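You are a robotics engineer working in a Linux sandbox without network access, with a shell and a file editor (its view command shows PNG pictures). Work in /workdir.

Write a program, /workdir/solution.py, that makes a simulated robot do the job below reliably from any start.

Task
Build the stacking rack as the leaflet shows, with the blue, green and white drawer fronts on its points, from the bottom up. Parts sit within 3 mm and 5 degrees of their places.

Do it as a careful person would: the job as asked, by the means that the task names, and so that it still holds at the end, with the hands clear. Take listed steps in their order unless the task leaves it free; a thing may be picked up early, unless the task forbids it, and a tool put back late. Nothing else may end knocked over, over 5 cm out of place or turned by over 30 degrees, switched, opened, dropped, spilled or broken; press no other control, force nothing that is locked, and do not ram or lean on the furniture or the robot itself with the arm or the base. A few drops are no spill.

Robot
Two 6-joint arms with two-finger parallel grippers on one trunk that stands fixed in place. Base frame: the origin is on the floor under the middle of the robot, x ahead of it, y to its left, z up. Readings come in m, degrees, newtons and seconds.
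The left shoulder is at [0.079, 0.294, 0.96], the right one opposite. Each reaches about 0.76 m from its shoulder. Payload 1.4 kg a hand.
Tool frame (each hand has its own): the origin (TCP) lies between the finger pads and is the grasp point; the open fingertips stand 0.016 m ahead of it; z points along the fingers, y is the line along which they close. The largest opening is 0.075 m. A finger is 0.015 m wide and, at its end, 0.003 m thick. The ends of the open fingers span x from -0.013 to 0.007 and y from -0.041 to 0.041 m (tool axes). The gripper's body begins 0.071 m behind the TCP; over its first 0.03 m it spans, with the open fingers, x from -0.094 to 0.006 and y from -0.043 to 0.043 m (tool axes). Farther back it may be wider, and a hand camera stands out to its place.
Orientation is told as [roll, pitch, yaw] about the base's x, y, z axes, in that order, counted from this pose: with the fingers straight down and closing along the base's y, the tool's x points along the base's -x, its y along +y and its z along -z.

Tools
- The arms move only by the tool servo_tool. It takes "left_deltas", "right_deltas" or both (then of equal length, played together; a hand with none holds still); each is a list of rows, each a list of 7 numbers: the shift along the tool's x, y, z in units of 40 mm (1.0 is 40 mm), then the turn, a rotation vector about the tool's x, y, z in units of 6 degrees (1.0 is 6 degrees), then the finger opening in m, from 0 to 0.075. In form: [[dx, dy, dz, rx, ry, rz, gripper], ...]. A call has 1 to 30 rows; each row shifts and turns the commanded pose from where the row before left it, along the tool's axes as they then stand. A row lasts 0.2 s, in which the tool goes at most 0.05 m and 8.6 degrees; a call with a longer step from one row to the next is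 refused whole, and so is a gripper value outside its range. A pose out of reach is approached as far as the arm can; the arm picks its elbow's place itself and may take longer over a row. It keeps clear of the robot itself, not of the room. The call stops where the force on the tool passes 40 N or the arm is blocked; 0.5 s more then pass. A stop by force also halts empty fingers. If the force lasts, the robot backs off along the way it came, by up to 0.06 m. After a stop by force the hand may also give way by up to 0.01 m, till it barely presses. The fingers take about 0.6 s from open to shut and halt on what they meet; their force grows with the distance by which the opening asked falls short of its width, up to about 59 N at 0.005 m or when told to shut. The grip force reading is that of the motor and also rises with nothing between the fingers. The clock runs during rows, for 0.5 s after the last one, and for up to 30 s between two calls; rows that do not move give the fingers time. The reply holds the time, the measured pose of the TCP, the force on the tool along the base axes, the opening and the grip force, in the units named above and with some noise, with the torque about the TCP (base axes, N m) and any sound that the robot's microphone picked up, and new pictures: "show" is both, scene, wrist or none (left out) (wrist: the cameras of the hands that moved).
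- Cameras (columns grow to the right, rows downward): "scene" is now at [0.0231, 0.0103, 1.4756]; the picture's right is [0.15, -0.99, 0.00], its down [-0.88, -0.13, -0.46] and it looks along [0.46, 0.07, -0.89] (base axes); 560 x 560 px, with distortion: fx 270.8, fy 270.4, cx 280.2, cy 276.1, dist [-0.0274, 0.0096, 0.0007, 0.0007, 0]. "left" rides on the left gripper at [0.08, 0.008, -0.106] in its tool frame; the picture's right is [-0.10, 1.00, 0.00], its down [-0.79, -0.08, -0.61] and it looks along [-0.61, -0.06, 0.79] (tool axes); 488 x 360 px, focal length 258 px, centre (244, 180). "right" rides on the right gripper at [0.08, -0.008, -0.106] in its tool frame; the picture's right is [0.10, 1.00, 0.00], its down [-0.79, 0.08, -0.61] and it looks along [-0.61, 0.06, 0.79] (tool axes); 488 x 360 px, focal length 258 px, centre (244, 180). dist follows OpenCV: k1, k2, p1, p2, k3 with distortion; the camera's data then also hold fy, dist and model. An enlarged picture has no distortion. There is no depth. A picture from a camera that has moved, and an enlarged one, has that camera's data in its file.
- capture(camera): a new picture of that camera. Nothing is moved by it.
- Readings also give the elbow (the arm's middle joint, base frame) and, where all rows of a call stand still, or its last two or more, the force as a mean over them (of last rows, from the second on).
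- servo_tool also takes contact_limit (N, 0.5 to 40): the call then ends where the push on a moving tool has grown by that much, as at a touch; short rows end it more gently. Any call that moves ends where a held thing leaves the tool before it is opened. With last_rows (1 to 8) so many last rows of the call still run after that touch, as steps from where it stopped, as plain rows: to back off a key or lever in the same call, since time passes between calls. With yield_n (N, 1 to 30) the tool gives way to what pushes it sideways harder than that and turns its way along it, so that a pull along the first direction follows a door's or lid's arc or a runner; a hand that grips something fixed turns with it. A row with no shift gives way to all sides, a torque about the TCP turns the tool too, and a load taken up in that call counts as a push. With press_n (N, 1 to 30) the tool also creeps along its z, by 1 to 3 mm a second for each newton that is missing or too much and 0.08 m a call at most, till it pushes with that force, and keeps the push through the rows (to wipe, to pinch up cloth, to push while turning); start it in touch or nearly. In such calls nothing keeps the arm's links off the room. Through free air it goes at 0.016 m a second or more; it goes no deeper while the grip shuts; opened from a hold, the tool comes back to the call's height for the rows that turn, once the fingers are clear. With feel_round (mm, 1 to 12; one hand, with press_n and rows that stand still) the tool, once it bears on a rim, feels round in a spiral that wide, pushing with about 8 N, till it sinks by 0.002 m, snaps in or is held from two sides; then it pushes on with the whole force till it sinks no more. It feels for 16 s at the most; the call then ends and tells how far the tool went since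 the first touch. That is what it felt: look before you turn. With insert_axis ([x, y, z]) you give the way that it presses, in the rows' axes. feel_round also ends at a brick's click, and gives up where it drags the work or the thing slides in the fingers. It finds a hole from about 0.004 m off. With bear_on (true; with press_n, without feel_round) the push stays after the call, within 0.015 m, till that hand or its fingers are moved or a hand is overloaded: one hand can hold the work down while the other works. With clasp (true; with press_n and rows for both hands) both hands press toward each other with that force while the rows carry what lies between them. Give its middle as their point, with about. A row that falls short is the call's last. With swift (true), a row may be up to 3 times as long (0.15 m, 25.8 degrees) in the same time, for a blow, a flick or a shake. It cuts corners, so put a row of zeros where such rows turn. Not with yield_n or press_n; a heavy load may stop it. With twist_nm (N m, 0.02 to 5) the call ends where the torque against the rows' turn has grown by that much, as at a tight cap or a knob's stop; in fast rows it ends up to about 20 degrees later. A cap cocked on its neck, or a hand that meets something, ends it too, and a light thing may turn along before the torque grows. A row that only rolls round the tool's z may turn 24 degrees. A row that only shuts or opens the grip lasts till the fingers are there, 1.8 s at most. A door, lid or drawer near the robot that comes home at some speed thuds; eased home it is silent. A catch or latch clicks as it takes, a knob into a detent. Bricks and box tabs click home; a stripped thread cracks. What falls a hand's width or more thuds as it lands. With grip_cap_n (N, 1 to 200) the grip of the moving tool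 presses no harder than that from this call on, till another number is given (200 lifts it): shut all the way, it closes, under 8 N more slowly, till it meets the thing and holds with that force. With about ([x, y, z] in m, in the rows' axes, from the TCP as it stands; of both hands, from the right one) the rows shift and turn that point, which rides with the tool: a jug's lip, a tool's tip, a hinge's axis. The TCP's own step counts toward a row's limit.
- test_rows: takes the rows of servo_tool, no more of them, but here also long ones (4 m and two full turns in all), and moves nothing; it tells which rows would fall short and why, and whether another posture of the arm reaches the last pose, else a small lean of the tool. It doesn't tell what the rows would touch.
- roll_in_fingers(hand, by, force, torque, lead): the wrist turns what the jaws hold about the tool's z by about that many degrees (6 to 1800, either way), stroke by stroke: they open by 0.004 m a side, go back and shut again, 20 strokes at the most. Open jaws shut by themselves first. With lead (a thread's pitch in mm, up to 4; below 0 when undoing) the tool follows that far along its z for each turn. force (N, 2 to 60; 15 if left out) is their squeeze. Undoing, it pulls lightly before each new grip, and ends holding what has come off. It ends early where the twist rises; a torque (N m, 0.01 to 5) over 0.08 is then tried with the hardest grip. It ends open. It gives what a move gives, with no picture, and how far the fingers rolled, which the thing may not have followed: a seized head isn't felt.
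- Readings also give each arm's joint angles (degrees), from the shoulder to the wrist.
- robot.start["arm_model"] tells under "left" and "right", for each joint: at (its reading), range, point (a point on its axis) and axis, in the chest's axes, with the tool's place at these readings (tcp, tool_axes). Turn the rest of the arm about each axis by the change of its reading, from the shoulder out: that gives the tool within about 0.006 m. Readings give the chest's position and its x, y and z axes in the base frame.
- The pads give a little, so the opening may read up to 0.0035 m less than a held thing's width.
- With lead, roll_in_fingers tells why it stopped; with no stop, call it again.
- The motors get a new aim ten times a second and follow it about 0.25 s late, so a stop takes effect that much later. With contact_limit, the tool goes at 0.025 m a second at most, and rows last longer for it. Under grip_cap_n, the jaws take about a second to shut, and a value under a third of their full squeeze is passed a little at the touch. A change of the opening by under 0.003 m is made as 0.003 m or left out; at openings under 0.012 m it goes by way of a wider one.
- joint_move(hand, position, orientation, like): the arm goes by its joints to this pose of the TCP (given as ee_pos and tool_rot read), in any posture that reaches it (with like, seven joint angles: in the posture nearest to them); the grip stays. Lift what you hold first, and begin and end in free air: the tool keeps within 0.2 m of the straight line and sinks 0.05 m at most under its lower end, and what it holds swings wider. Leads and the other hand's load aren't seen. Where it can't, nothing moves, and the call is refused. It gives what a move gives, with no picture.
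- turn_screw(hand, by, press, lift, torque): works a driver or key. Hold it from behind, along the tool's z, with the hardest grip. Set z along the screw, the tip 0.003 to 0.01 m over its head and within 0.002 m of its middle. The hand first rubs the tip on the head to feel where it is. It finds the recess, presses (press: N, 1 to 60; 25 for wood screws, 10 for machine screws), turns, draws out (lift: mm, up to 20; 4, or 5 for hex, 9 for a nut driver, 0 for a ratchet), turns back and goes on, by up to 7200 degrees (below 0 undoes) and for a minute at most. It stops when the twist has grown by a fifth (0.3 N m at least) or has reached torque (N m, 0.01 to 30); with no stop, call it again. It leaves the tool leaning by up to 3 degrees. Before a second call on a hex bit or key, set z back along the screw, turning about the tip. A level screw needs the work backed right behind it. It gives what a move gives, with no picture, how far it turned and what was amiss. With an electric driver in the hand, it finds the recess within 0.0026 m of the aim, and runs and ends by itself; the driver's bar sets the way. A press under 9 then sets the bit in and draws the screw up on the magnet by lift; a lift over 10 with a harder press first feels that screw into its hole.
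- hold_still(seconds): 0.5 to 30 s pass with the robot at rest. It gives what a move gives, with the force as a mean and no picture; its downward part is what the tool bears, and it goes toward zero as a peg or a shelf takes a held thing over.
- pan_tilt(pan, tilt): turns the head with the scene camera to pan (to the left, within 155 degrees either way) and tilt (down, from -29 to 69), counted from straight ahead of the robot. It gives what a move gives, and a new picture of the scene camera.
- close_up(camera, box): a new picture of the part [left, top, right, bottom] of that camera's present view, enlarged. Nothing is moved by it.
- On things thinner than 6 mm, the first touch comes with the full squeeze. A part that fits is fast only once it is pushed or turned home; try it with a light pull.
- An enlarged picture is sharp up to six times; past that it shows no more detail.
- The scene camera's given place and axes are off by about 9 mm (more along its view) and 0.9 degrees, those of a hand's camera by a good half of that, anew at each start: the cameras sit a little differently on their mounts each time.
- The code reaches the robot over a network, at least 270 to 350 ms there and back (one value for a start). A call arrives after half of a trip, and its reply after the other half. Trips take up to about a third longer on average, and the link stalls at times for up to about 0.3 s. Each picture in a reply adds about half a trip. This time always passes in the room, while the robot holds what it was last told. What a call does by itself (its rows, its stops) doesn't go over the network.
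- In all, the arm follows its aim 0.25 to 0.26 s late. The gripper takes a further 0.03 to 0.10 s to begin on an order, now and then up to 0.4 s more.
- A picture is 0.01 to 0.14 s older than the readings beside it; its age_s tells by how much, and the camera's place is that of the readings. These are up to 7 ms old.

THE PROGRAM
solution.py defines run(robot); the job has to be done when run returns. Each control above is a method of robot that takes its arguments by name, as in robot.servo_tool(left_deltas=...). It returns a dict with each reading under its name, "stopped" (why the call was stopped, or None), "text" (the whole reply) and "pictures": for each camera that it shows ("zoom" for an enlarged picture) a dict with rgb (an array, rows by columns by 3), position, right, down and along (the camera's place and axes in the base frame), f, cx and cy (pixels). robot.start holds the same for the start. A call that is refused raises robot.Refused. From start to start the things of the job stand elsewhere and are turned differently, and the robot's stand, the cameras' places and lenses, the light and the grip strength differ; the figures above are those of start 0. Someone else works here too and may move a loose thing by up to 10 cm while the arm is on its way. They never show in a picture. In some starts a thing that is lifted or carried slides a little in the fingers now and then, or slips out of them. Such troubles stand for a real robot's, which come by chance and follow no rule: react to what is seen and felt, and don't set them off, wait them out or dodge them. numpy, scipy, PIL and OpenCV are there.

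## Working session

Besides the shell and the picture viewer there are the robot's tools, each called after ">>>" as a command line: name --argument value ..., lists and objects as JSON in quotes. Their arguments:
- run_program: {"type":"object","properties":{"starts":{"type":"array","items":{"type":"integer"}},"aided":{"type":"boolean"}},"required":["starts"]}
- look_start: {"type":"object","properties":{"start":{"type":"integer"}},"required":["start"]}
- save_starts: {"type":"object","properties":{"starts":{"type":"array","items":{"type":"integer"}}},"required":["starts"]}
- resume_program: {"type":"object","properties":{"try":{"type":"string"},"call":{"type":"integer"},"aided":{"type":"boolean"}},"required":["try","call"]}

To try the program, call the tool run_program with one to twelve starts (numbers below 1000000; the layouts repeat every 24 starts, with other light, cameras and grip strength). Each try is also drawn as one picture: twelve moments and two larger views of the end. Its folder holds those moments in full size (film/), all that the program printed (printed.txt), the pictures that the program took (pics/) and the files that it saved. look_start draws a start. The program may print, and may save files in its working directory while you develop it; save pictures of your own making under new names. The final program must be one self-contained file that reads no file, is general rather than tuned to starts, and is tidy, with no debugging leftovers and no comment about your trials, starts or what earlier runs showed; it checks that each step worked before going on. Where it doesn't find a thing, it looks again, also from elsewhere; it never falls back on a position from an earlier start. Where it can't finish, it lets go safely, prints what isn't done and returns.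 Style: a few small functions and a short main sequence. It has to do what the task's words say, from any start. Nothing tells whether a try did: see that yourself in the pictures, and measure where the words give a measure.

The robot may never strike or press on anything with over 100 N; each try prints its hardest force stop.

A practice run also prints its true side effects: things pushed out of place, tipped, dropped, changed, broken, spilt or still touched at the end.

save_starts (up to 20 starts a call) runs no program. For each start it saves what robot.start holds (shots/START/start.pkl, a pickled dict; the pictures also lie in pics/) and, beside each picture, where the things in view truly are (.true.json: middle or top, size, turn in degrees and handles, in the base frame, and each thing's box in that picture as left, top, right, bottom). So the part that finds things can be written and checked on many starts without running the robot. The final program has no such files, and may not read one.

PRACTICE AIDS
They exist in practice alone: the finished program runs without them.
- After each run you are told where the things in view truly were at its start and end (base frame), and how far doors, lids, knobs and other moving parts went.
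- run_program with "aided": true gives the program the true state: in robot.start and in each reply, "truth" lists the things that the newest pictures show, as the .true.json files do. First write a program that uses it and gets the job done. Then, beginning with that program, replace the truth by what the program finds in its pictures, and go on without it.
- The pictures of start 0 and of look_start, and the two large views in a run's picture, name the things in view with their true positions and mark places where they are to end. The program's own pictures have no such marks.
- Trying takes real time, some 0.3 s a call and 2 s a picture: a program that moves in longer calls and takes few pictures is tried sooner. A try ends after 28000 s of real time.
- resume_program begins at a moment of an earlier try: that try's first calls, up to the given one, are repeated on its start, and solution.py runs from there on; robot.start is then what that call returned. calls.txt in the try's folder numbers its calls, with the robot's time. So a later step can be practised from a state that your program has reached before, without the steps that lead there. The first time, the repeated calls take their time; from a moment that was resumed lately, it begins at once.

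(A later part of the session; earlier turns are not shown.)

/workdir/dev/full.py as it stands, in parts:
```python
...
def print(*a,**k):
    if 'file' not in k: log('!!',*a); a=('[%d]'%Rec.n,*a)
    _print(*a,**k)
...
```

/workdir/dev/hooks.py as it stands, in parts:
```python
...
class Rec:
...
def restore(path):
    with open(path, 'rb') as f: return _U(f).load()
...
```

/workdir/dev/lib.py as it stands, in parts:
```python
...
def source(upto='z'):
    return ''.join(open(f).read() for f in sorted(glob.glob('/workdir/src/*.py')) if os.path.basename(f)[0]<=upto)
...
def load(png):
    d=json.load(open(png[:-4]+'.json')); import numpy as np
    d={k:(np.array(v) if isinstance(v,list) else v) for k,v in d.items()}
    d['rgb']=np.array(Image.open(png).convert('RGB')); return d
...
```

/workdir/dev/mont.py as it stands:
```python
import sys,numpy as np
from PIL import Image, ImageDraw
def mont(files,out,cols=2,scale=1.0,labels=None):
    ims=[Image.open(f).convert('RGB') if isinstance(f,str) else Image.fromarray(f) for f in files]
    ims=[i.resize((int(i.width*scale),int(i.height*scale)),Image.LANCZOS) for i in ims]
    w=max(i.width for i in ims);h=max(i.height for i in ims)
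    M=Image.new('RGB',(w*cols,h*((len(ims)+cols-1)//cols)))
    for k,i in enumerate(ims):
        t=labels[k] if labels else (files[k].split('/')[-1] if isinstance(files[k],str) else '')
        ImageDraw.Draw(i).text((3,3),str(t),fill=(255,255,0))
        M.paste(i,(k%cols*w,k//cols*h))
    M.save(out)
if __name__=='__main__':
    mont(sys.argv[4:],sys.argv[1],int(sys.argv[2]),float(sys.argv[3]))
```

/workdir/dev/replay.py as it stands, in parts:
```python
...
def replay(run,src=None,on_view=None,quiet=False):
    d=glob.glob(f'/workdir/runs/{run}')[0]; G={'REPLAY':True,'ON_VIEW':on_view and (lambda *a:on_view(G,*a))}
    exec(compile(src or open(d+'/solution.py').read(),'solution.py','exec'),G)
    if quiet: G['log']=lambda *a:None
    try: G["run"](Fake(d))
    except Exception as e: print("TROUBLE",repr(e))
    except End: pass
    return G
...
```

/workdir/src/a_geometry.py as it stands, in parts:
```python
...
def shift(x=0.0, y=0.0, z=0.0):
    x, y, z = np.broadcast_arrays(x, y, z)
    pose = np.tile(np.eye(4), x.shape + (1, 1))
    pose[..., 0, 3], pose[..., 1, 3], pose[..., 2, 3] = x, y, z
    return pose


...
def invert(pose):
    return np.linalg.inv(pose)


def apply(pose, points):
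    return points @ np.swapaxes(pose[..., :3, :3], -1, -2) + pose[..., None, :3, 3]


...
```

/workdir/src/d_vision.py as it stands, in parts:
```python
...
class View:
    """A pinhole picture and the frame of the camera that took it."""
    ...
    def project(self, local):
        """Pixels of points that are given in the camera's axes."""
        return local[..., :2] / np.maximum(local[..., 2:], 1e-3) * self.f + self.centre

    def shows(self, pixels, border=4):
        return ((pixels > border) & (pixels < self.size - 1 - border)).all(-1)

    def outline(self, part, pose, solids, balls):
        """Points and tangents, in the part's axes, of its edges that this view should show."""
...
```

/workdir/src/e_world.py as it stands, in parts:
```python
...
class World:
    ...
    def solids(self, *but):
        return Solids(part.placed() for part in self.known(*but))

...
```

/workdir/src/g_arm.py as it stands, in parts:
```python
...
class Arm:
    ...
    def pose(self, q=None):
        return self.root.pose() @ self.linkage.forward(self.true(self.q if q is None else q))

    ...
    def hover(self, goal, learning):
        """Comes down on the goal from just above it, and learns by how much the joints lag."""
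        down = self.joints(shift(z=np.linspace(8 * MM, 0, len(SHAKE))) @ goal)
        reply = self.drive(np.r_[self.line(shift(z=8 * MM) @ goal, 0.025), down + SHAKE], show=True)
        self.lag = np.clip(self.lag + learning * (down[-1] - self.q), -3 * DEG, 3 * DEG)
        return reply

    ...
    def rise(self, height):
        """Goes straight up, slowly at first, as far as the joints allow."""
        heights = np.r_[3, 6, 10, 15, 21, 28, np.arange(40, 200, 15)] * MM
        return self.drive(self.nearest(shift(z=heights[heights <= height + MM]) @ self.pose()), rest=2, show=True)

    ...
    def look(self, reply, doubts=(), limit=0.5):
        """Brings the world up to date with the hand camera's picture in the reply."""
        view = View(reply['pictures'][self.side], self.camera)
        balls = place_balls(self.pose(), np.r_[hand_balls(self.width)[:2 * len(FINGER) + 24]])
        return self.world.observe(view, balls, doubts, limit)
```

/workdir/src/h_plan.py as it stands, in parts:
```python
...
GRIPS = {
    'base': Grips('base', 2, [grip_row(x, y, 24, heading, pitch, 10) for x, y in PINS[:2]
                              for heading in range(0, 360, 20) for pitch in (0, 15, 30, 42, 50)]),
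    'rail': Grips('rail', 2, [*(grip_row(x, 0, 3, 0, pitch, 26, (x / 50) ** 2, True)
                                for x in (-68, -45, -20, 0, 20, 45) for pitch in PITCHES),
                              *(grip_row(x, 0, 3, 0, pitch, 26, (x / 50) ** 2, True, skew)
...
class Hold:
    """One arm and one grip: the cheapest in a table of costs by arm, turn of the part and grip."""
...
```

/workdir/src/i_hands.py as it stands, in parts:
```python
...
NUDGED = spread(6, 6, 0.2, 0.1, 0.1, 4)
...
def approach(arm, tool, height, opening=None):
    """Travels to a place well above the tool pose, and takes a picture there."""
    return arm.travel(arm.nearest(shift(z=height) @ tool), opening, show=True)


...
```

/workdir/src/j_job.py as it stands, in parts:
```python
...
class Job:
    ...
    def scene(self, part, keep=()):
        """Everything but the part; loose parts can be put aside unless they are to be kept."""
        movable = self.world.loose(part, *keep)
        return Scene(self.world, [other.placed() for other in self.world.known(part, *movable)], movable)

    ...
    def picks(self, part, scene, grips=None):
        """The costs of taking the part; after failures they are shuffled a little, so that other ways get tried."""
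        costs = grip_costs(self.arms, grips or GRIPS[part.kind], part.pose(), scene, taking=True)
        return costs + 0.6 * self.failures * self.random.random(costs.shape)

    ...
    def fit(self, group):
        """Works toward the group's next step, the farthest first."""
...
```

View /workdir/v/a.png

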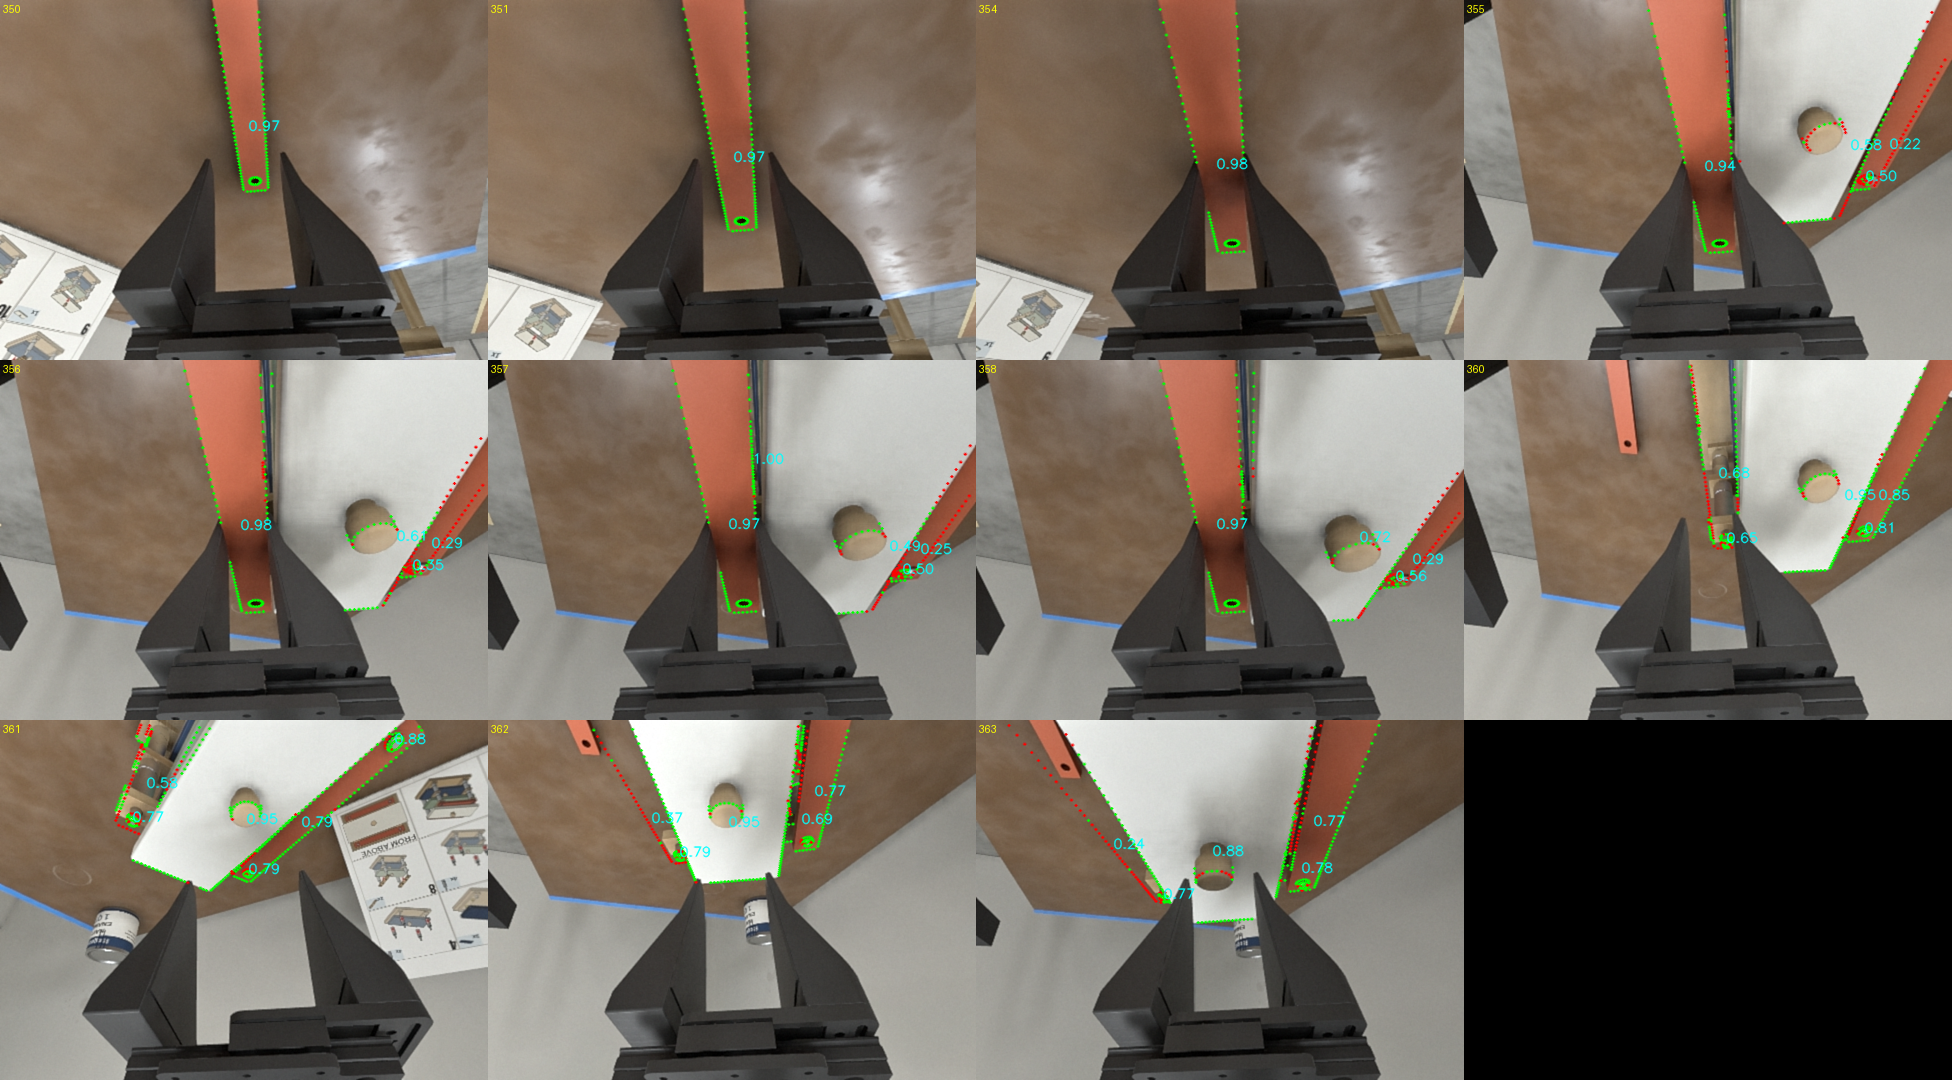

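```bash
cd /workdir/dev; cat an1.py; cat lib.py; python3 an1.py 017_start101 blue 107 120; python3 an1.py 017_start101 green 188 243
```

```text
from replay import *
U=np.array([.001]*3+[np.pi/180]*3); run,name,a,b=sys.argv[1],sys.argv[2],int(sys.argv[3]),int(sys.argv[4])
def on_view(G,w,view,balls,out):
    n=G['Rec'].n
    if n<a: return
    p=[p for p in w.parts if p.name.startswith(name)][0]; T=G['invert'](w.base.pose())@p.pose()
    J=G['adjoint'](G['invert'](p.pose()))@(p.jacobian()-w.base.jacobian()); sd=np.sqrt(np.diag(J@w.belief.cov@J.T))/U
    t={o['name'].split()[0 if 'front' in o['name'] else -1]:o for o in G['Rec'].me.truth}; s=''
    if name in t and 'base' in t: s='true %s'%((np.array(t[name]['centre'])-t['base']['centre'])@w.base.pose()[:3,:3]*1000+[0,0,3]).round(1)
    print(n,(T[:3,3]*1000).round(1),sd[:3].round(1),s,' '.join('%s:%.2f'%(G['tag'](p),v) for p,v in out.items()))
os.environ['UPTO']=str(b)
replay(run,None,on_view,True)
import sys,json,pickle,glob,time,os
sys.path.insert(0,'/workdir/dev')
def source(upto='z'):
    return ''.join(open(f).read() for f in sorted(glob.glob('/workdir/src/*.py')) if os.path.basename(f)[0]<=upto)
from PIL import Image
def load(png):
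    d=json.load(open(png[:-4]+'.json')); import numpy as np
    d={k:(np.array(v) if isinstance(v,list) else v) for k,v in d.items()}
    d['rgb']=np.array(Image.open(png).convert('RGB')); return d
from mont import mont
def overlay(G,world,view,balls=None,scale=2,shares=None):
    import cv2,numpy as np
    im=cv2.resize(view.rgb,None,fx=scale,fy=scale,interpolation=cv2.INTER_CUBIC); S=world.solids()
    for part in world.known():
        P,T=view.outline(part,part.pose(),S,G['NO_BALLS'] if balls is None else balls)
        if not len(P): continue
        uv,n,_=view.linearise(part.pose(),P,T); m=view.nearest_edges(uv,n,2)
        for u,e in zip(uv,m): cv2.circle(im,tuple(int(x) for x in ((u+.5)*scale-.5)*16),14,(0,255,0) if abs(e)<1 else (255,0,0),-1,cv2.LINE_AA,4)
        if shares and part in shares: cv2.putText(im,'%.2f'%shares[part],tuple(int(x) for x in uv.mean(0)*scale),0,0.45,(0,255,255),1,cv2.LINE_AA)
    return im
[88] the left arm was stopped: stopped in row 9 (left hand): the held thing left the tool; the commanded pose is now the measured one
107 [244.  156.1   0. ] [0.3 0.4 0.2] true [257.4 162.1  -0.4] ba0:0.83 ti4:0.84 ra10:0.87 po12:0.73 po16:0.97 ra7:0.88 ra11:0.92
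108 [253.3 159.7  -0.1] [0.6 0.6 0.3] true [257.4 162.   -0.4] gr2:0.63 bl1:0.88
109 [253.2 159.4  -0.2] [0.5 0.5 0.3] true [257.5 161.9  -0.4] gr2:0.73 bl1:0.89
112 [248.2 157.4  27.4] [0.9 0.8 0.6] true [253.3 162.6  26.6] gr2:0.85 bl1:0.90
113 [ 6.   0.6 79.8] [0.8 0.4 0.4] true [ 4.   3.2 80. ] ra7:0.91 gr2:0.58 ra10:0.87 ba0:0.77 bl1:0.80
114 [-1.2 -0.7 46.9] [0.7 0.3 0.4] true [-3.4  1.3 48. ] gr2:0.70 ba0:0.64 ra7:0.84 ra10:0.91 bl1:0.84
115 [ 0.3 -0.6 47.8] [0.6 0.3 0.4] true [-1.8  2.5 49. ] gr2:0.70 ba0:0.85 ra7:0.87 ra10:0.94 bl1:0.85
116 [ 0.7 -0.6 40. ] [0.5 0.3 0.3] true [-2.6  1.9 42. ] gr2:0.75 ba0:0.86 ra7:0.84 ra10:0.93 bl1:0.86
118 [-0.5  0.  40.1] [0.5 0.4 0.5] true [-1.8  2.5 42. ] gr2:0.73 ba0:0.63 ra7:0.87 ra10:0.81 bl1:0.90
119 [-0.9  0.7 39.9] [0.4 0.3 0.4] true [-1.8  2.5 42. ] gr2:0.70 ba0:0.82 ra7:0.95 ra10:0.90 ra6:0.92 ra11:0.92 bl1:0.90
120 [-0.9  0.7 39.9] [0.4 0.3 0.4] true [-1.8  2.5 42. ] ra8:0.92 po12:0.93 po16:0.87 po17:0.87 po19:0.87 po13:0.85 po14:0.86 po18:0.96 po15:0.80
[88] the left arm was stopped: stopped in row 9 (left hand): the held thing left the tool; the commanded pose is now the measured one
188 [333.7  30.6   0.7] [0.3 0.5 0.2] true [339.8  36.9   0.2] ti4:0.91 bl1:0.85 po15:0.92 ra6:0.92 po12:0.82 po13:0.93 ra8:0.91
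189 [333.7  30.6   0.7] [0.3 0.5 0.2] true [339.8  36.8   0.2] gr2:0.82
190 [333.7  30.6   0.7] [0.3 0.5 0.2] true [339.8  36.8   0.2] gr2:0.73
194 [337.4  30.1  29.9] [1.6 1.3 1.7] true [336.   35.3  27.2] gr2:0.75
195 [  0.7   5.  148.5] [1.5 0.5 0.3] true [  1.9   4.3 148. ] ra6:0.82 ra7:0.82 ra8:0.64 bl1:0.99 po15:0.94 po16:0.93 gr2:0.95
196 [  0.4  -2.3 122.5] [1.3 0.4 0.2] true [  1.7  -2.2 122. ] ra6:0.86 bl1:0.85 po16:0.84 po15:0.90 ra7:0.47 gr2:0.94
197 [ -0.4   1.8 120.6] [1.2 0.4 0.2] true [  1.5   1.4 120. ] bl1:0.87 ra6:0.87 po16:0.88 po15:0.88 gr2:0.97
198 [ -0.7   0.  123.1] [1.1 0.4 0.2] true [  1.3   0.  123. ] ra6:0.87 bl1:0.86 ra7:0.63 po16:0.84 po15:0.92 gr2:0.94
199 [  0.9  -1.  116.9] [1.  0.4 0.2] true [  2.5  -1.6 116. ] bl1:0.84 ra6:0.85 po16:0.85 po15:0.92 ra7:0.80 gr2:0.91
201 [  0.2   0.2 116. ] [0.8 0.8 1.2] true [  2.5  -1.6 116. ] gr2:0.85
202 [  3.6  -2.5 115.1] [0.5 0.3 0.4] true [  2.5  -1.6 116. ] ra6:0.88 po16:0.89 po12:0.88 po15:0.77 gr2:0.91
203 [  2.8  -2.1 115.9] [0.3 0.2 0.2] true [  2.5  -1.6 116. ] ra7:0.93 ti4:0.89 po13:0.89 ra8:0.93 ti5:0.90 po15:0.84 gr2:0.85
204 [  2.8  -1.9 116.1] [0.2 0.2 0.2] true [  2.5  -1.6 116. ] ra7:0.93 po13:0.95 ti5:0.86 ti4:0.94 ra8:0.94 bl1:0.90 po15:0.85 ra11:0.90 gr2:0.71
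205 [  2.7  -1.9 116.1] [0.2 0.1 0.2] true [  2.5  -1.6 116. ] ra7:0.92 po13:0.93 ti5:0.85 ti4:0.92 ra8:0.95 bl1:0.90 po15:0.86 ra11:0.79 gr2:0.72
210 [  1.5  -1.1 116.1] [0.3 0.2 0.2] true [  1.1  -1.4 116. ] ra7:0.93 po13:0.87 ti4:0.94 ra8:0.96 ti5:0.81 po15:0.68 gr2:0.84
211 [  1.1  -1.5 115.9] [0.3 0.2 0.3] true [  1.1  -1.4 116. ] po16:0.91 ra6:0.91 po12:0.64 po15:0.86 gr2:0.86
212 [  1.4  -2.  115.5] [0.3 0.1 0.2] true [  1.1  -1.4 116. ] wh3:0.93 ti5:0.92 ra6:0.94 po15:0.88 po16:0.82 ra10:0.85 ba0:0.91 gr2:0.95
213 [  1.4  -2.  115.7] [0.2 0.1 0.1] true [  1.1  -1.4 116. ] wh3:0.91 ti5:0.91 po15:0.93 ra6:0.93 ra10:0.90 po13:0.76 ba0:0.88 po16:0.70 bl1:0.78 gr2:0.88
214 [  1.3  -2.1 115.8] [0.2 0.1 0.1] true [  1.1  -1.4 116. ] wh3:0.91 po15:0.95 ti5:0.90 ra6:0.95 ra10:0.88 po13:0.74 ba0:0.87 po16:0.74 bl1:0.69 gr2:0.89
218 [  1.2  -2.3 115.8] [0.3 0.2 0.1] true [  1.1  -1.4 116. ] wh3:0.93 ti5:0.92 po15:0.87 ra6:0.95 ra10:0.89 po16:0.76 ba0:0.95 bl1:0.75 gr2:0.96
219 [  1.5  -1.7 115.6] [0.3 0.2 0.3] true [  1.1  -1.4 116. ] po16:0.93 ra6:0.93 po12:0.91 po15:0.88 gr2:0.87
220 [  1.2  -1.3 115.8] [0.2 0.2 0.2] true [  1.1  -1.4 116. ] ra7:0.93 ti5:0.87 ti4:0.88 po13:0.89 ra8:0.93 po15:0.63 ra11:0.87 po12:0.79 ba0:0.88 ra6:0.73 gr2:0.89
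221 [  1.1  -1.3 115.9] [0.2 0.1 0.1] true [  1.1  -1.4 116. ] ra7:0.92 ti5:0.84 po13:0.89 ra8:0.91 ti4:0.91 po15:0.66 ba0:0.96 ra11:0.86 po12:0.72 gr2:0.89
222 [  1.1  -1.3 115.9] [0.2 0.1 0.1] true [  1.1  -1.4 116. ] ra7:0.92 ti5:0.82 po13:0.86 ra8:0.94 ti4:0.92 po15:0.69 ba0:0.95 ra11:0.86 po12:0.71 gr2:0.88
227 [  1.1  -1.  116. ] [0.3 0.2 0.1] true [  1.1  -1.4 116. ] ra7:0.91 ti5:0.87 po13:0.90 ra8:0.96 ti4:0.92 po15:0.85 ra11:0.92 po12:0.67 ba0:0.95 ra6:0.85 gr2:0.90
228 [  1.5  -1.5 115.8] [0.3 0.2 0.3] true [  1.1  -1.4 116. ] ra6:0.93 po16:0.90 po12:0.94 po15:0.83 gr2:0.88
229 [  1.3  -1.2 116. ] [0.2 0.2 0.2] true [  1.1  -1.4 116. ] ra7:0.94 ti5:0.87 ti4:0.91 po13:0.90 ra8:0.94 po15:0.81 ra11:0.87 po12:0.76 ba0:0.93 ra6:0.86 gr2:0.89
230 [  1.2  -1.2 116. ] [0.2 0.1 0.1] true [  1.1  -1.4 116. ] ra7:0.91 ti5:0.84 po13:0.91 ra8:0.92 ti4:0.91 po15:0.78 ra11:0.89 ba0:0.98 po12:0.77 gr2:0.89
234 [  0.9  -0.6 116. ] [0.3 0.2 0.1] true [  1.3  -0.  116. ] ra7:0.92 ti5:0.87 po13:0.89 ra8:0.96 ti4:0.92 po15:0.88 ra11:0.90 po12:0.71 ba0:0.96 ra6:0.86 gr2:0.90
235 [  1.2  -1.1 115.9] [0.3 0.2 0.3] true [  1.3  -0.  116. ] ra6:0.92 po16:0.87 po12:0.97 po15:0.84 gr2:0.89
236 [  1.   -0.7 116. ] [0.2 0.2 0.2] true [  1.3  -0.  116. ] ra7:0.94 ti5:0.88 po13:0.92 ti4:0.93 ra8:0.93 po15:0.80 ra11:0.88 po12:0.83 ba0:0.98 ra6:0.92 gr2:0.90
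237 [  1.   -0.8 116.1] [0.2 0.1 0.1] true [  1.3  -0.  116. ] ra7:0.91 ti5:0.85 po13:0.92 ra8:0.94 ti4:0.94 po15:0.86 ba0:0.98 ra11:0.91 po12:0.80 gr2:0.89
241 [  0.6  -0.1 116.1] [0.3 0.2 0.1] true [  1.3  -0.  116. ] ra7:0.92 ti5:0.87 po13:0.92 ra8:0.95 ti4:0.93 po15:0.87 ra11:0.92 po12:0.86 ba0:0.99 ra6:0.91 gr2:0.91
242 [  0.9  -0.6 116. ] [0.3 0.2 0.3] true [  1.3  -0.  116. ] ra6:0.92 po16:0.90 po12:0.96 po15:0.85 ra8:0.80 gr2:0.88
243 [  0.9  -0.6 116. ] [0.3 0.2 0.3] true [  1.3  -0.  116. ] po18:0.91 po14:0.96 po17:0.90
```

```bash
cd /workdir; awk -F'[][]' '$2>=107 && $2<=120' runs/017_start101/dev.log | cut -c1-220; awk -F'[][]' '$2>=260 && $2<=290' runs/017_start107/dev.log | cut -c1-200
```

```text
[107]   see cam0.7mm/0.21 ba0:0.83 ti4:0.84 ra10:0.87 po12:0.73 po16:0.97 ra7:0.88 *ra11:0.92
[107]   misfit 0.5 0.6
[107] == fit done 2
[107] == rescue done 2
[107] == fit done 2
[107] >> clasp left bl1 cost 0.1 skew 0 pitch 26 at [0.5  0.65 0.74] grip [ 0.  0. 39.] t=267
[108]   see cam3.4mm/1.05 gr2:0.63 *bl1:0.88
[109]   see cam1.5mm/0.48 gr2:0.73 *bl1:0.89
[112]   see cam2.7mm/0.78 gr2:0.85 *bl1:0.90 inhand [ 1.1 -1.7  1.4 -0.3  0.2 -0.3]
[112] >> put bl1 [0.48 0.36 0.78] t=282
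[113]   see cam1.9mm/0.82 ra7:0.91 gr2:0.58 ra10:0.87 ba0:0.77 *bl1:0.80 inhand [ 0.4 -0.2 -0.7 -0.  -0.   0.1]
[114]   see cam0.8mm/0.39 gr2:0.70 ba0:0.64 ra7:0.84 ra10:0.91 *bl1:0.84 inhand [ 0.3 -0.2  0.  -0.1 -0.1  0. ]
[114]   misfit 1.6 5.1
[115]   see cam0.4mm/0.04 gr2:0.70 ba0:0.85 ra7:0.87 ra10:0.94 *bl1:0.85 inhand [ 0.3 -0.1 -0.1 -0.1 -0.   0.1]
[115]   misfit 0.8 5.8
[116]   see cam0.5mm/0.08 gr2:0.75 ba0:0.86 ra7:0.84 ra10:0.93 *bl1:0.86 inhand [ 0.3 -0.2 -0.1 -0.2 -0.2  0. ]
[116]   misfit 0.9 -1.3
[116] >> release width 20.8 t=294
[118]   see cam0.5mm/0.28 gr2:0.73 ba0:0.63 ra7:0.87 ra10:0.81 *bl1:0.90
[118]   misfit 0.6 -1.9
[118] == fit done 3
[118] == true_up done 3
[119]   see cam0.6mm/0.24 gr2:0.70 ba0:0.82 ra7:0.95 ra10:0.90 ra6:0.92 ra11:0.92 *bl1:0.90
[119] == rescue done 3
[119] == fit done 3
[119] >> clasp left po15 cost 0.0 skew 0 pitch 18 at [ 0.36 -0.11  0.74] grip [ 0.  0. 52.] t=301
[120]   see cam2.7mm/0.57 ra8:0.92 po12:0.93 po16:0.87 po17:0.87 po19:0.87 po13:0.85 po14:0.86 po18:0.96 *po15:0.80
[260]   see cam0.1mm/0.06 po17:0.88 ra8:0.91 po14:0.83 ra10:0.91 po15:0.79 ra9:0.82 po18:0.88 *wh3:0.97
[260] == rescue done 17
[260] == fit done 17
[260] >> clasp left ti5 cost 0.8 skew 0 pitch 26 at [0.25 0.25 0.74] grip [21. -0. 24.] t=812
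[261]   see cam0.9mm/0.20 ti4:0.84 po17:0.87 po19:0.91 ba0:0.75 po18:0.91 bl1:0.47 ra7:0.86 po16:0.82 ra6:0.59 ra11:0.77 *ti5:0.84
[262]   see cam0.6mm/0.17 ti4:0.78 po18:0.76 po19:0.84 po17:0.81 ba0:0.70 ra7:0.83 *ti5:0.77
[263]   see cam0.6mm/0.23 ti4:0.70 po18:0.82 po19:0.85 po17:0.91 ba0:0.63 ra7:0.82 *ti5:0.75
[266]   see cam0.4mm/0.04 ti4:0.82 po17:0.87 po19:0.88 po18:0.91 ba0:0.72 ra7:0.85 *ti5:0.92 inhand [-1.9  0.  -0.8 -0.2  0.6 -0.2]
[266] >> put ti5 [0.54 0.22 0.92] t=830
[267]   see cam0.8mm/0.14 wh3:0.93 po17:0.54 *ti5:0.89 inhand [-0.  -0.1 -0.  -0.1  0.   0.1]
[268]   see cam0.2mm/0.08 wh3:0.84 *ti5:0.91 inhand [ 0.1  0.   0.  -0.  -0.   0.1]
[268]   misfit 1.2 17.0
[269]   see cam0.9mm/0.27 wh3:0.89 ba0:1.00 po17:0.59 *ti5:0.90 inhand [ 0.  0.  0. -0. -0.  0.]
[269]   misfit 1.9 22.1
[270]   see cam0.3mm/0.05 wh3:0.84 *ti5:0.90 inhand [ 0.  -0.1 -0.  -0.1 -0.   0.1]
[270]   misfit 1.9 24.9
[271]   see cam0.2mm/0.05 wh3:0.90 ba0:0.98 *ti5:0.91 inhand [-0.  -0.   0.1 -0.   0.   0. ]
[271]   misfit 1.7 21.5
[272]   see cam1.0mm/0.35 wh3:0.87 ba0:0.70 *ti5:0.90 inhand [-0.  -0.  -0.1 -0.  -0.   0.1]
[272]   misfit 0.7 23.9
[273]   see cam0.8mm/0.38 wh3:0.78 ba0:0.85 *ti5:0.91 inhand [0.  0.  0.1 0.  0.  0. ]
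[273]   misfit 0.8 11.6
[273] >> release width 23.0 t=852
[275]   see cam2.6mm/0.44 wh3:0.96 ra8:0.86 ba0:0.93 po15:0.59 po17:0.74 *ti5:0.93
[275]   misfit 1.9 -0.8
[275] == fit done 18
[275] >> clasp left ti4 cost 1.3 skew 0 pitch 10 at [0.31 0.23 0.74] grip [-27.   0.  23.] t=857
[276]   see cam1.3mm/0.22 ba0:0.97 po18:0.91 po19:0.67 ra6:0.30 po16:0.81 po17:0.85 bl1:0.54 ra11:0.84 ra7:0.70 ra10:0.76 *ti4:0.87
[277]   see cam0.5mm/0.21 ba0:0.95 po19:0.73 po18:0.96 ra7:0.54 ra6:0.46 ra11:0.90 bl1:0.12 *ti4:0.79
[278]   see cam0.6mm/0.18 ba0:0.93 po19:0.85 po18:0.95 ra7:0.65 ra6:0.45 bl1:0.08 ra11:0.81 *ti4:0.79
[281]   see cam0.5mm/0.12 ba0:0.97 po19:0.80 po18:0.82 ra6:0.39 ra7:0.75 bl1:0.29 *ti4:0.96 inhand [-2.3  0.3 -2.4 -0.1  0.5  0.4]
[281] >> put ti4 [0.43 0.15 0.92] t=874
[282]   see cam0.7mm/0.23 wh3:0.93 ti5:0.91 bl1:0.98 po15:0.85 gr2:0.22 *ti4:0.97 inhand [-0.9  0.  -0.2 -0.  -0.2 -0. ]
[283]   see cam0.4mm/0.16 wh3:0.88 ti5:0.89 bl1:0.99 po15:0.86 *ti4:0.97 inhand [-0.7  0.  -0.1 -0.  -0.2 -0. ]
[283]   misfit 0.5 20.2
[284]   see cam0.8mm/0.14 wh3:0.89 ti5:0.82 po15:0.81 bl1:0.99 *ti4:0.97 inhand [-0.5  0.  -0.2 -0.   0.  -0. ]
[284]   misfit 1.1 14.0
[285]   see cam0.3mm/0.08 wh3:0.85 ti5:0.91 po15:0.86 bl1:0.97 *ti4:0.98 inhand [-0.3 -0.  -0.1 -0.  -0.1 -0. ]
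[286]   see cam0.8mm/0.16 wh3:0.85 ti5:0.92 po15:0.86 bl1:0.97 *ti4:0.98 inhand [-0.3 -0.   0.  -0.  -0.1 -0. ]
[286]   misfit 0.4 22.5
[287]   see cam0.9mm/0.25 wh3:0.94 ti5:0.84 po15:0.80 *ti4:0.98 inhand [-0.2 -0.   0.  -0.  -0.1 -0. ]
[287]   misfit 0.8 14.1
[288]   see cam1.4mm/0.26 wh3:0.90 ti5:0.91 po15:0.86 bl1:0.94 *ti4:0.98 inhand [-0.2 -0.   0.  -0.  -0.1 -0. ]
[289]   see cam1.3mm/0.19 wh3:0.86 ti5:0.88 po15:0.87 bl1:0.92 *ti4:0.99 inhand [-0.1 -0.   0.1 -0.  -0.1 -0. ]
[289]   misfit 3.1 23.4
[290]   see cam1.4mm/0.28 wh3:0.83 ti5:0.89 bl1:0.95 po15:0.84 *ti4:0.98 inhand [-0.1  0.  -0.1 -0.   0.   0. ]
[290]   misfit 0.6 23.6
```

```bash
cd /workdir/dev; cat > an6.py <<'E'
from replay import *
U=np.array([.001]*3+[np.pi/180]*3); run,name,a,b=sys.argv[1],sys.argv[2],int(sys.argv[3]),int(sys.argv[4])
def on_view(G,w,view,balls,out):
    n=G['Rec'].n
    if n<a: return
    p=[p for p in out if p.name.startswith(name)]
    if not p: return
    p=p[-1]; S=w.solids(); o=view.outline(p,p.pose(),S,balls); cov=G['spread'](5,5,5,2,2,2)
    sh,step,info,pull=view.fit(p.pose(),*o,cov,G['spread'](1,1,1,.5,.5,.5))
    T=G['invert'](w.base.pose())@p.pose()
    print(n,'share %.2f -> %.2f'%(out[p],sh),'step',(step/U).round(1),'sd',(np.sqrt(np.diag(np.linalg.inv(info+np.linalg.inv(cov))))/U).round(2),'n',len(o[0]),'rel',(T[:3,3]*1000).round(1))
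os.environ['UPTO']=str(b)
replay(run,None,on_view,True)
E
python3 an6.py 017_start101 blue 107 120; SC=1.9 COLS=2 SHOW="109 115 118 119" python3 replay.py 017_start101
```

```text
[88] the left arm was stopped: stopped in row 9 (left hand): the held thing left the tool; the commanded pose is now the measured one
108 share 0.88 -> 0.91 step [ 0.2  0.2  0.3  0.5  0.3 -0.2] sd [0.56 0.38 0.59 0.35 0.24 0.23] n 143 rel [253.3 159.7  -0.1]
109 share 0.89 -> 0.89 step [ 0.6  0.   0.   0.2  0.2 -0.1] sd [0.57 0.34 0.42 0.3  0.18 0.16] n 167 rel [253.2 159.4  -0.2]
112 share 0.90 -> 0.90 step [-0.1 -0.  -0.   0.  -0.   0. ] sd [0.71 0.32 0.33 0.28 0.17 0.14] n 158 rel [248.2 157.4  27.4]
113 share 0.80 -> 0.87 step [-0.6 -0.9 -1.  -0.6 -0.5  0.6] sd [0.73 0.38 0.41 0.32 0.16 0.15] n 153 rel [ 6.   0.6 79.8]
114 share 0.84 -> 0.86 step [-0.8 -0.8 -0.8 -0.5 -0.6  0.6] sd [0.86 0.39 0.43 0.33 0.18 0.15] n 154 rel [-1.2 -0.7 46.9]
115 share 0.85 -> 0.90 step [ 4.3 -0.8 -1.  -0.3  0.3  0.1] sd [0.96 0.39 0.41 0.32 0.18 0.16] n 154 rel [ 0.3 -0.6 47.8]
116 share 0.86 -> 0.87 step [-1.4 -0.3 -0.3 -0.3 -0.5  0.4] sd [0.87 0.4  0.45 0.33 0.18 0.16] n 152 rel [ 0.7 -0.6 40. ]
118 share 0.90 -> 0.90 step [-0.3  0.1  0.1  0.1 -0.   0. ] sd [0.52 0.39 0.54 0.35 0.19 0.19] n 151 rel [-0.5  0.  40.1]
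119 share 0.90 -> 0.91 step [-0.5 -0.2 -0.3 -0.1 -0.4  0.3] sd [0.47 0.37 0.66 0.43 0.3  0.25] n 123 rel [-0.9  0.7 39.9]
[88] the left arm was stopped: stopped in row 9 (left hand): the held thing left the tool; the commanded pose is now the measured one
```

View /workdir/v/a.png

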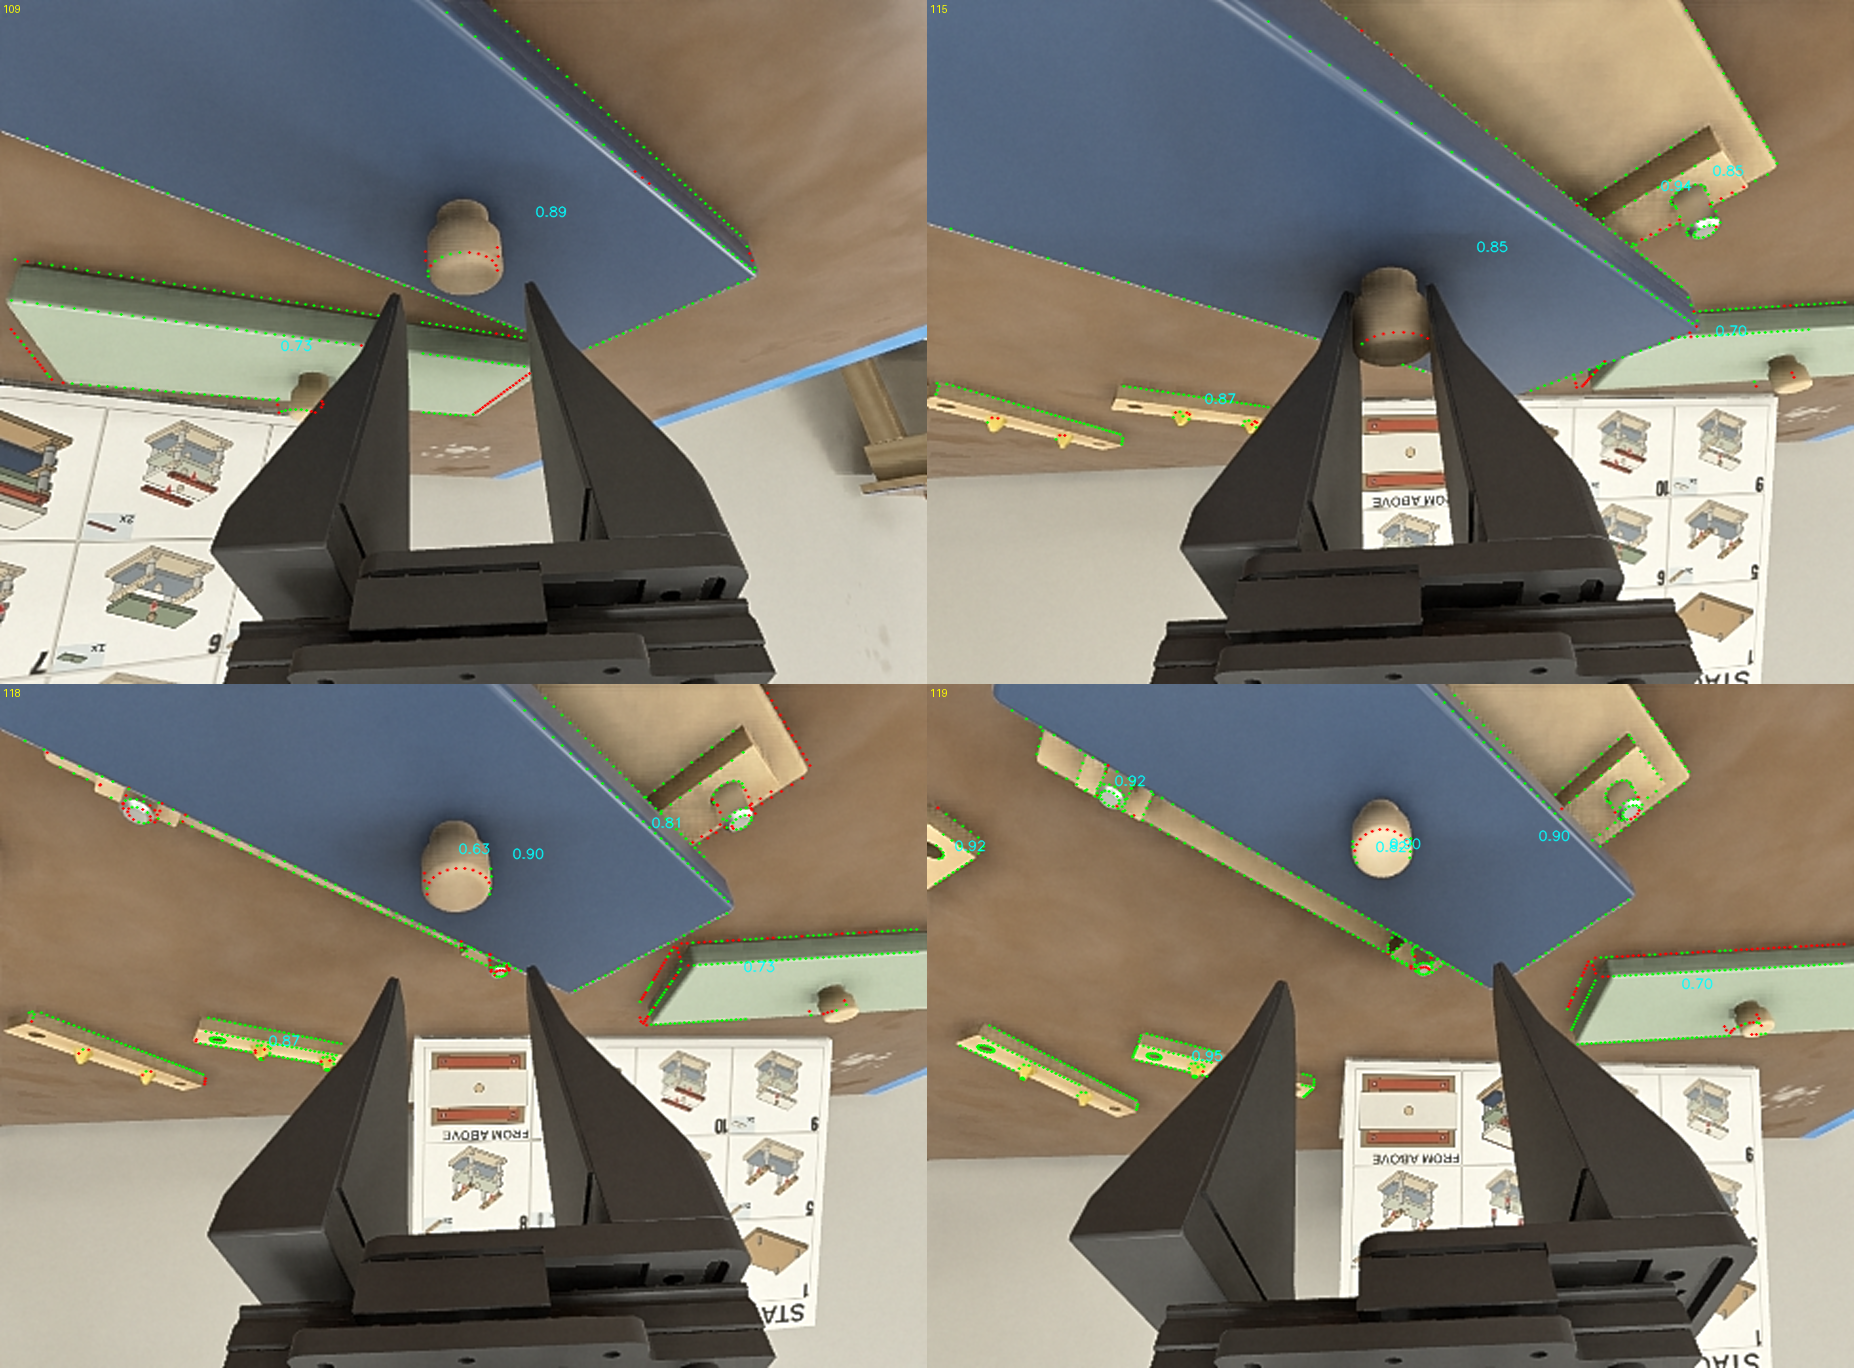

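```bash
cd /workdir; for r in runs/00[2-5]* runs/00[7-9]* runs/01[0-3]*; do echo $r $(ls $r/pics | grep -c zoom) $(ls $r/pics | wc -l); done; cat dev/build.py; cat dev/x5.py | head -60; ls runs/017_start101/snap
```

```text
runs/002_start1 0 6
runs/003_start0 0 6
runs/004_start0 10 18
runs/005_start0 14 32
runs/007_start2 6 108
runs/007_start7 6 108
runs/008_start2 28 62
runs/009_start1 0 14
runs/009_start7 0 14
runs/010_start1 0 14
runs/011_start50 12 40
runs/011_start57 12 38
runs/012_start50 0 6
runs/013_start48 12 216
runs/013_start55 0 6
import sys
from lib import source
s=source()
for f in sys.argv[1:]: s+=open('/workdir/dev/'+f).read()
open('/workdir/solution.py','w').write(s)
def run(robot):
    robot=Rec(robot); job=restore('/workdir/runs/014_start75/snap/0020.pkl'); w=job.world; arm=job.arms[0]; base=w.base
    G=GRIPS['base']; c=grip_costs([arm],base,base.pose(),w.solids())[0]+G.costs
    t,g=np.unravel_index(c.argmin(),c.shape); grip=G.turns[t]@G.poses[g]; log('grip',c.min(),grip[:3,3],grip[:3,1],grip[:3,2])
    reach_for(arm,base,grip,0.01); sits=invert(arm.pose())@base.pose(); arm.grip(0.0); log('width',arm.width,robot.last['left_gripper_force'])
    start=base.pose(); U=[MM,MM,MM,DEG,DEG,DEG]
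    sign=1 if (start[:3,:3]@grip[:3,3])[1]<0 else -1
    def rep(tag,want,r):
        arm.look(r,{base:base.carry(spread(6,6,3,2,2,5),base.pose())})
        log(tag,'base-want',(to_step(invert(want)@base.pose())/U).round(1),'inhand',(to_step(invert(sits)@invert(arm.pose())@base.pose())/U).round(1),'lag',(arm.lag/DEG).round(1),'F',r['left_force'],r['left_wrist_torque'],arm.width)
    for k in list(range(1,11))+[10,10]:
        want=shift(0.003*k)@start@turn(2,sign*2.5*k*DEG)
        q=arm.joints(want@invert(sits)); r=arm.drive(arm.line(want@invert(sits),0.004),show=True); arm.lag=np.clip(arm.lag+0.7*(q-arm.q),-12*DEG,12*DEG)
        w.belief.loosen(base,spread(3,3,0.5,0.3,0.3,2)); rep('drag%d'%k,want,r)
    arm.lag*=0; r=arm.drive([arm.q],show=True); rep('relax',want,r); start=base.pose(); sits=invert(arm.pose())@base.pose()
    for k in list(range(1,7))+[6,6,6,3,1,0]:
        want=shift(z=0.003*k)@start
        q=arm.joints(want@invert(sits)); r=arm.drive(arm.line(want@invert(sits),0.004),show=True); arm.lag=np.clip(arm.lag+0.7*(q-arm.q),-12*DEG,12*DEG)
        w.belief.loosen(base,spread(1,1,3,1,1,1)); rep('lift%d'%k,want,r)
    arm.lag*=0; r=arm.drive([arm.q],show=True); arm.grip(0.025); arm.rise(0.05)
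0000.pkl
0020.pkl
0030.pkl
0055.pkl
0062.pkl
0074.pkl
0081.pkl
0089.pkl
0096.pkl
0107.pkl
0118.pkl
0119.pkl
0129.pkl
0140.pkl
0151.pkl
0162.pkl
0175.pkl
0188.pkl
0201.pkl
0210.pkl
0218.pkl
0227.pkl
0234.pkl
0241.pkl
0242.pkl
0256.pkl
0269.pkl
0282.pkl
0295.pkl
```

```bash
cd /workdir/dev; cat > x6.py <<'E'
def run(robot):
    robot=Rec(robot); job=restore('/workdir/runs/017_start101/snap/0020.pkl'); w=job.world; arm=job.arms[0]
    out=[]
    for part in [w.parts[3],w.parts[1],w.parts[4],w.parts[10],w.parts[0]]:
        G=GRIPS[part.kind]; c=job.picks(part,job.scene(part,w.parts))[:1]
        if part.kind=='front': c=c+5*np.abs(G.poses[:,0,1])+3*np.abs(G.poses[:,2,2])
        h=Hold([arm],G,c)
        if not np.isfinite(h.cost): continue
        arm.look(approach(arm,part.pose()@h.entry,0.07,0.075),{part:NUDGED})
        r=arm.hover(shift(z=0.035)@part.pose()@h.entry,1.0); arm.look(r,{part:NUDGED})
        v=View(r['pictures']['left'],arm.camera); L,W,H=part.shape.solids[0,3:6]
        pts=np.array([[sx*L,sy*W,H] for sx in(-1,1) for sy in(-1,1)]+([[0,0,0.03]] if part.kind=='front' else []))
        uv=v.project(apply(invert(arm.camera.pose())@part.pose(),pts))
        for u in uv[v.shows(uv,41)]:
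            z=robot.close_up(camera='left',box=[int(u[0])-40,int(u[1])-40,int(u[0])+40,int(u[1])+40])['pictures']['zoom']
            out.append((part.name,z,invert(arm.camera.pose())@part.pose()))
        arm.rise(0.06)
    _pk.dump(out,open('zooms.pkl','wb'))
E
python3 build.py hooks.py x6.py
```

```text
(no output)
```

>>> resume_program --try "017_start101" --call 20 --aided true

```text
start 101: the program ran to its end; ended at 130 s after 28 calls; force stops 0; side effects: none; picture: runs/018_start101/film.png
truly, at the start (base frame, m): rack base middle [0.502, 0.299, 0.764], turned -92.0 degrees; pointed rail middle [0.316, 0.012, 0.751], turned 18.0 degrees; pointed rail middle [0.398, 0.024, 0.751], turned -4.0 degrees; blue slab front middle [0.493, 0.664, 0.761], turned -102.0 degrees; rack post middle [0.349, -0.108, 0.785], turned -88.0 degrees; rack post middle [0.481, -0.046, 0.785], turned -100.0 degrees; rack post middle [0.43, -0.092, 0.785], turned -75.0 degrees; rack post middle [0.549, -0.1, 0.785], turned -105.0 degrees; pointed rail middle [0.549, 0.082, 0.751], turned 29.0 degrees; pointed rail middle [0.352, -0.157, 0.751], turned 84.0 degrees; green slab front middle [0.642, 0.654, 0.761], turned -85.0 degrees; rack post middle [0.411, -0.208, 0.785], turned -87.0 degrees; rack post middle [0.487, -0.208, 0.785], turned -86.0 degrees; rack post middle [0.494, -0.118, 0.785], turned -58.0 degrees; rack post middle [0.573, -0.148, 0.785], turned -115.0 degrees; pointed rail middle [0.761, 0.082, 0.751], turned -65.0 degrees
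truly, at the end (base frame, m): rack base middle [0.502, 0.299, 0.764], turned -92.0 degrees; pointed rail middle [0.316, 0.012, 0.751], turned 18.0 degrees; pointed rail middle [0.398, 0.024, 0.751], turned -4.0 degrees; rack post middle [0.349, -0.108, 0.785], turned -88.0 degrees; rack post middle [0.481, -0.046, 0.785], turned -100.0 degrees; rack post middle [0.43, -0.092, 0.785], turned -75.0 degrees; rack post middle [0.549, -0.1, 0.785], turned -105.0 degrees; pointed rail middle [0.549, 0.082, 0.751], turned 29.0 degrees; pointed rail middle [0.352, -0.157, 0.751], turned 84.0 degrees; rack post middle [0.411, -0.208, 0.785], turned -87.0 degrees; rack post middle [0.487, -0.208, 0.785], turned -86.0 degrees; rack post middle [0.494, -0.118, 0.785], turned -58.0 degrees; rack post middle [0.573, -0.148, 0.785], turned -115.0 degrees; pointed rail middle [0.761, 0.082, 0.751], turned -65.0 degrees; pointed rail middle [0.751, 0.236, 0.751], turned -30.0 degrees; white slab front middle [0.346, 0.619, 0.761], turned 95.0 degrees
```

```bash
cd /workdir/dev; cat > an7.py <<'E'
from lib import *
import numpy as np,cv2
G={};exec(source('e'),G)
Z=pickle.load(open('/workdir/runs/018_start101/zooms.pkl','rb'));ims=[]
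for name,z,T in Z:
    im=z['rgb'].copy(); E=G['SHAPES'][name.split()[-1]].edges; P=G['apply'](T,E[:,:3]); uv=P[:,:2]/P[:,2:]*z['f']+[z['cx']-.5,z['cy']-.5]
    for u in uv:
        if (abs(u)<2000).all(): cv2.circle(im,tuple(int(x) for x in u*16),20,(255,0,0),-1,cv2.LINE_AA,4)
    ims.append(im); print(name,im.shape,z['f'],T[2,3])
mont(ims,'/workdir/v/a.png',5,1,[z[0] for z in Z])
E
python3 an7.py
```

```text
white front (360, 488, 3) 1160.5 0.1317220460677403
white front (360, 488, 3) 1160.5 0.1317220460677403
white front (360, 488, 3) 1160.5 0.1317220460677403
blue front (360, 488, 3) 1160.5 0.13338605600173425
blue front (360, 488, 3) 1160.5 0.13338605600173425
blue front (360, 488, 3) 1160.5 0.13338605600173425
tie (360, 488, 3) 1160.5 0.1903277177202664
tie (360, 488, 3) 1160.5 0.1903277177202664
rail (360, 488, 3) 1160.5 0.16560655125143026
rail (360, 488, 3) 1160.5 0.16560655125143026
base (360, 488, 3) 1160.5 0.21437092756250153
base (360, 488, 3) 1160.5 0.21437092756250153
```

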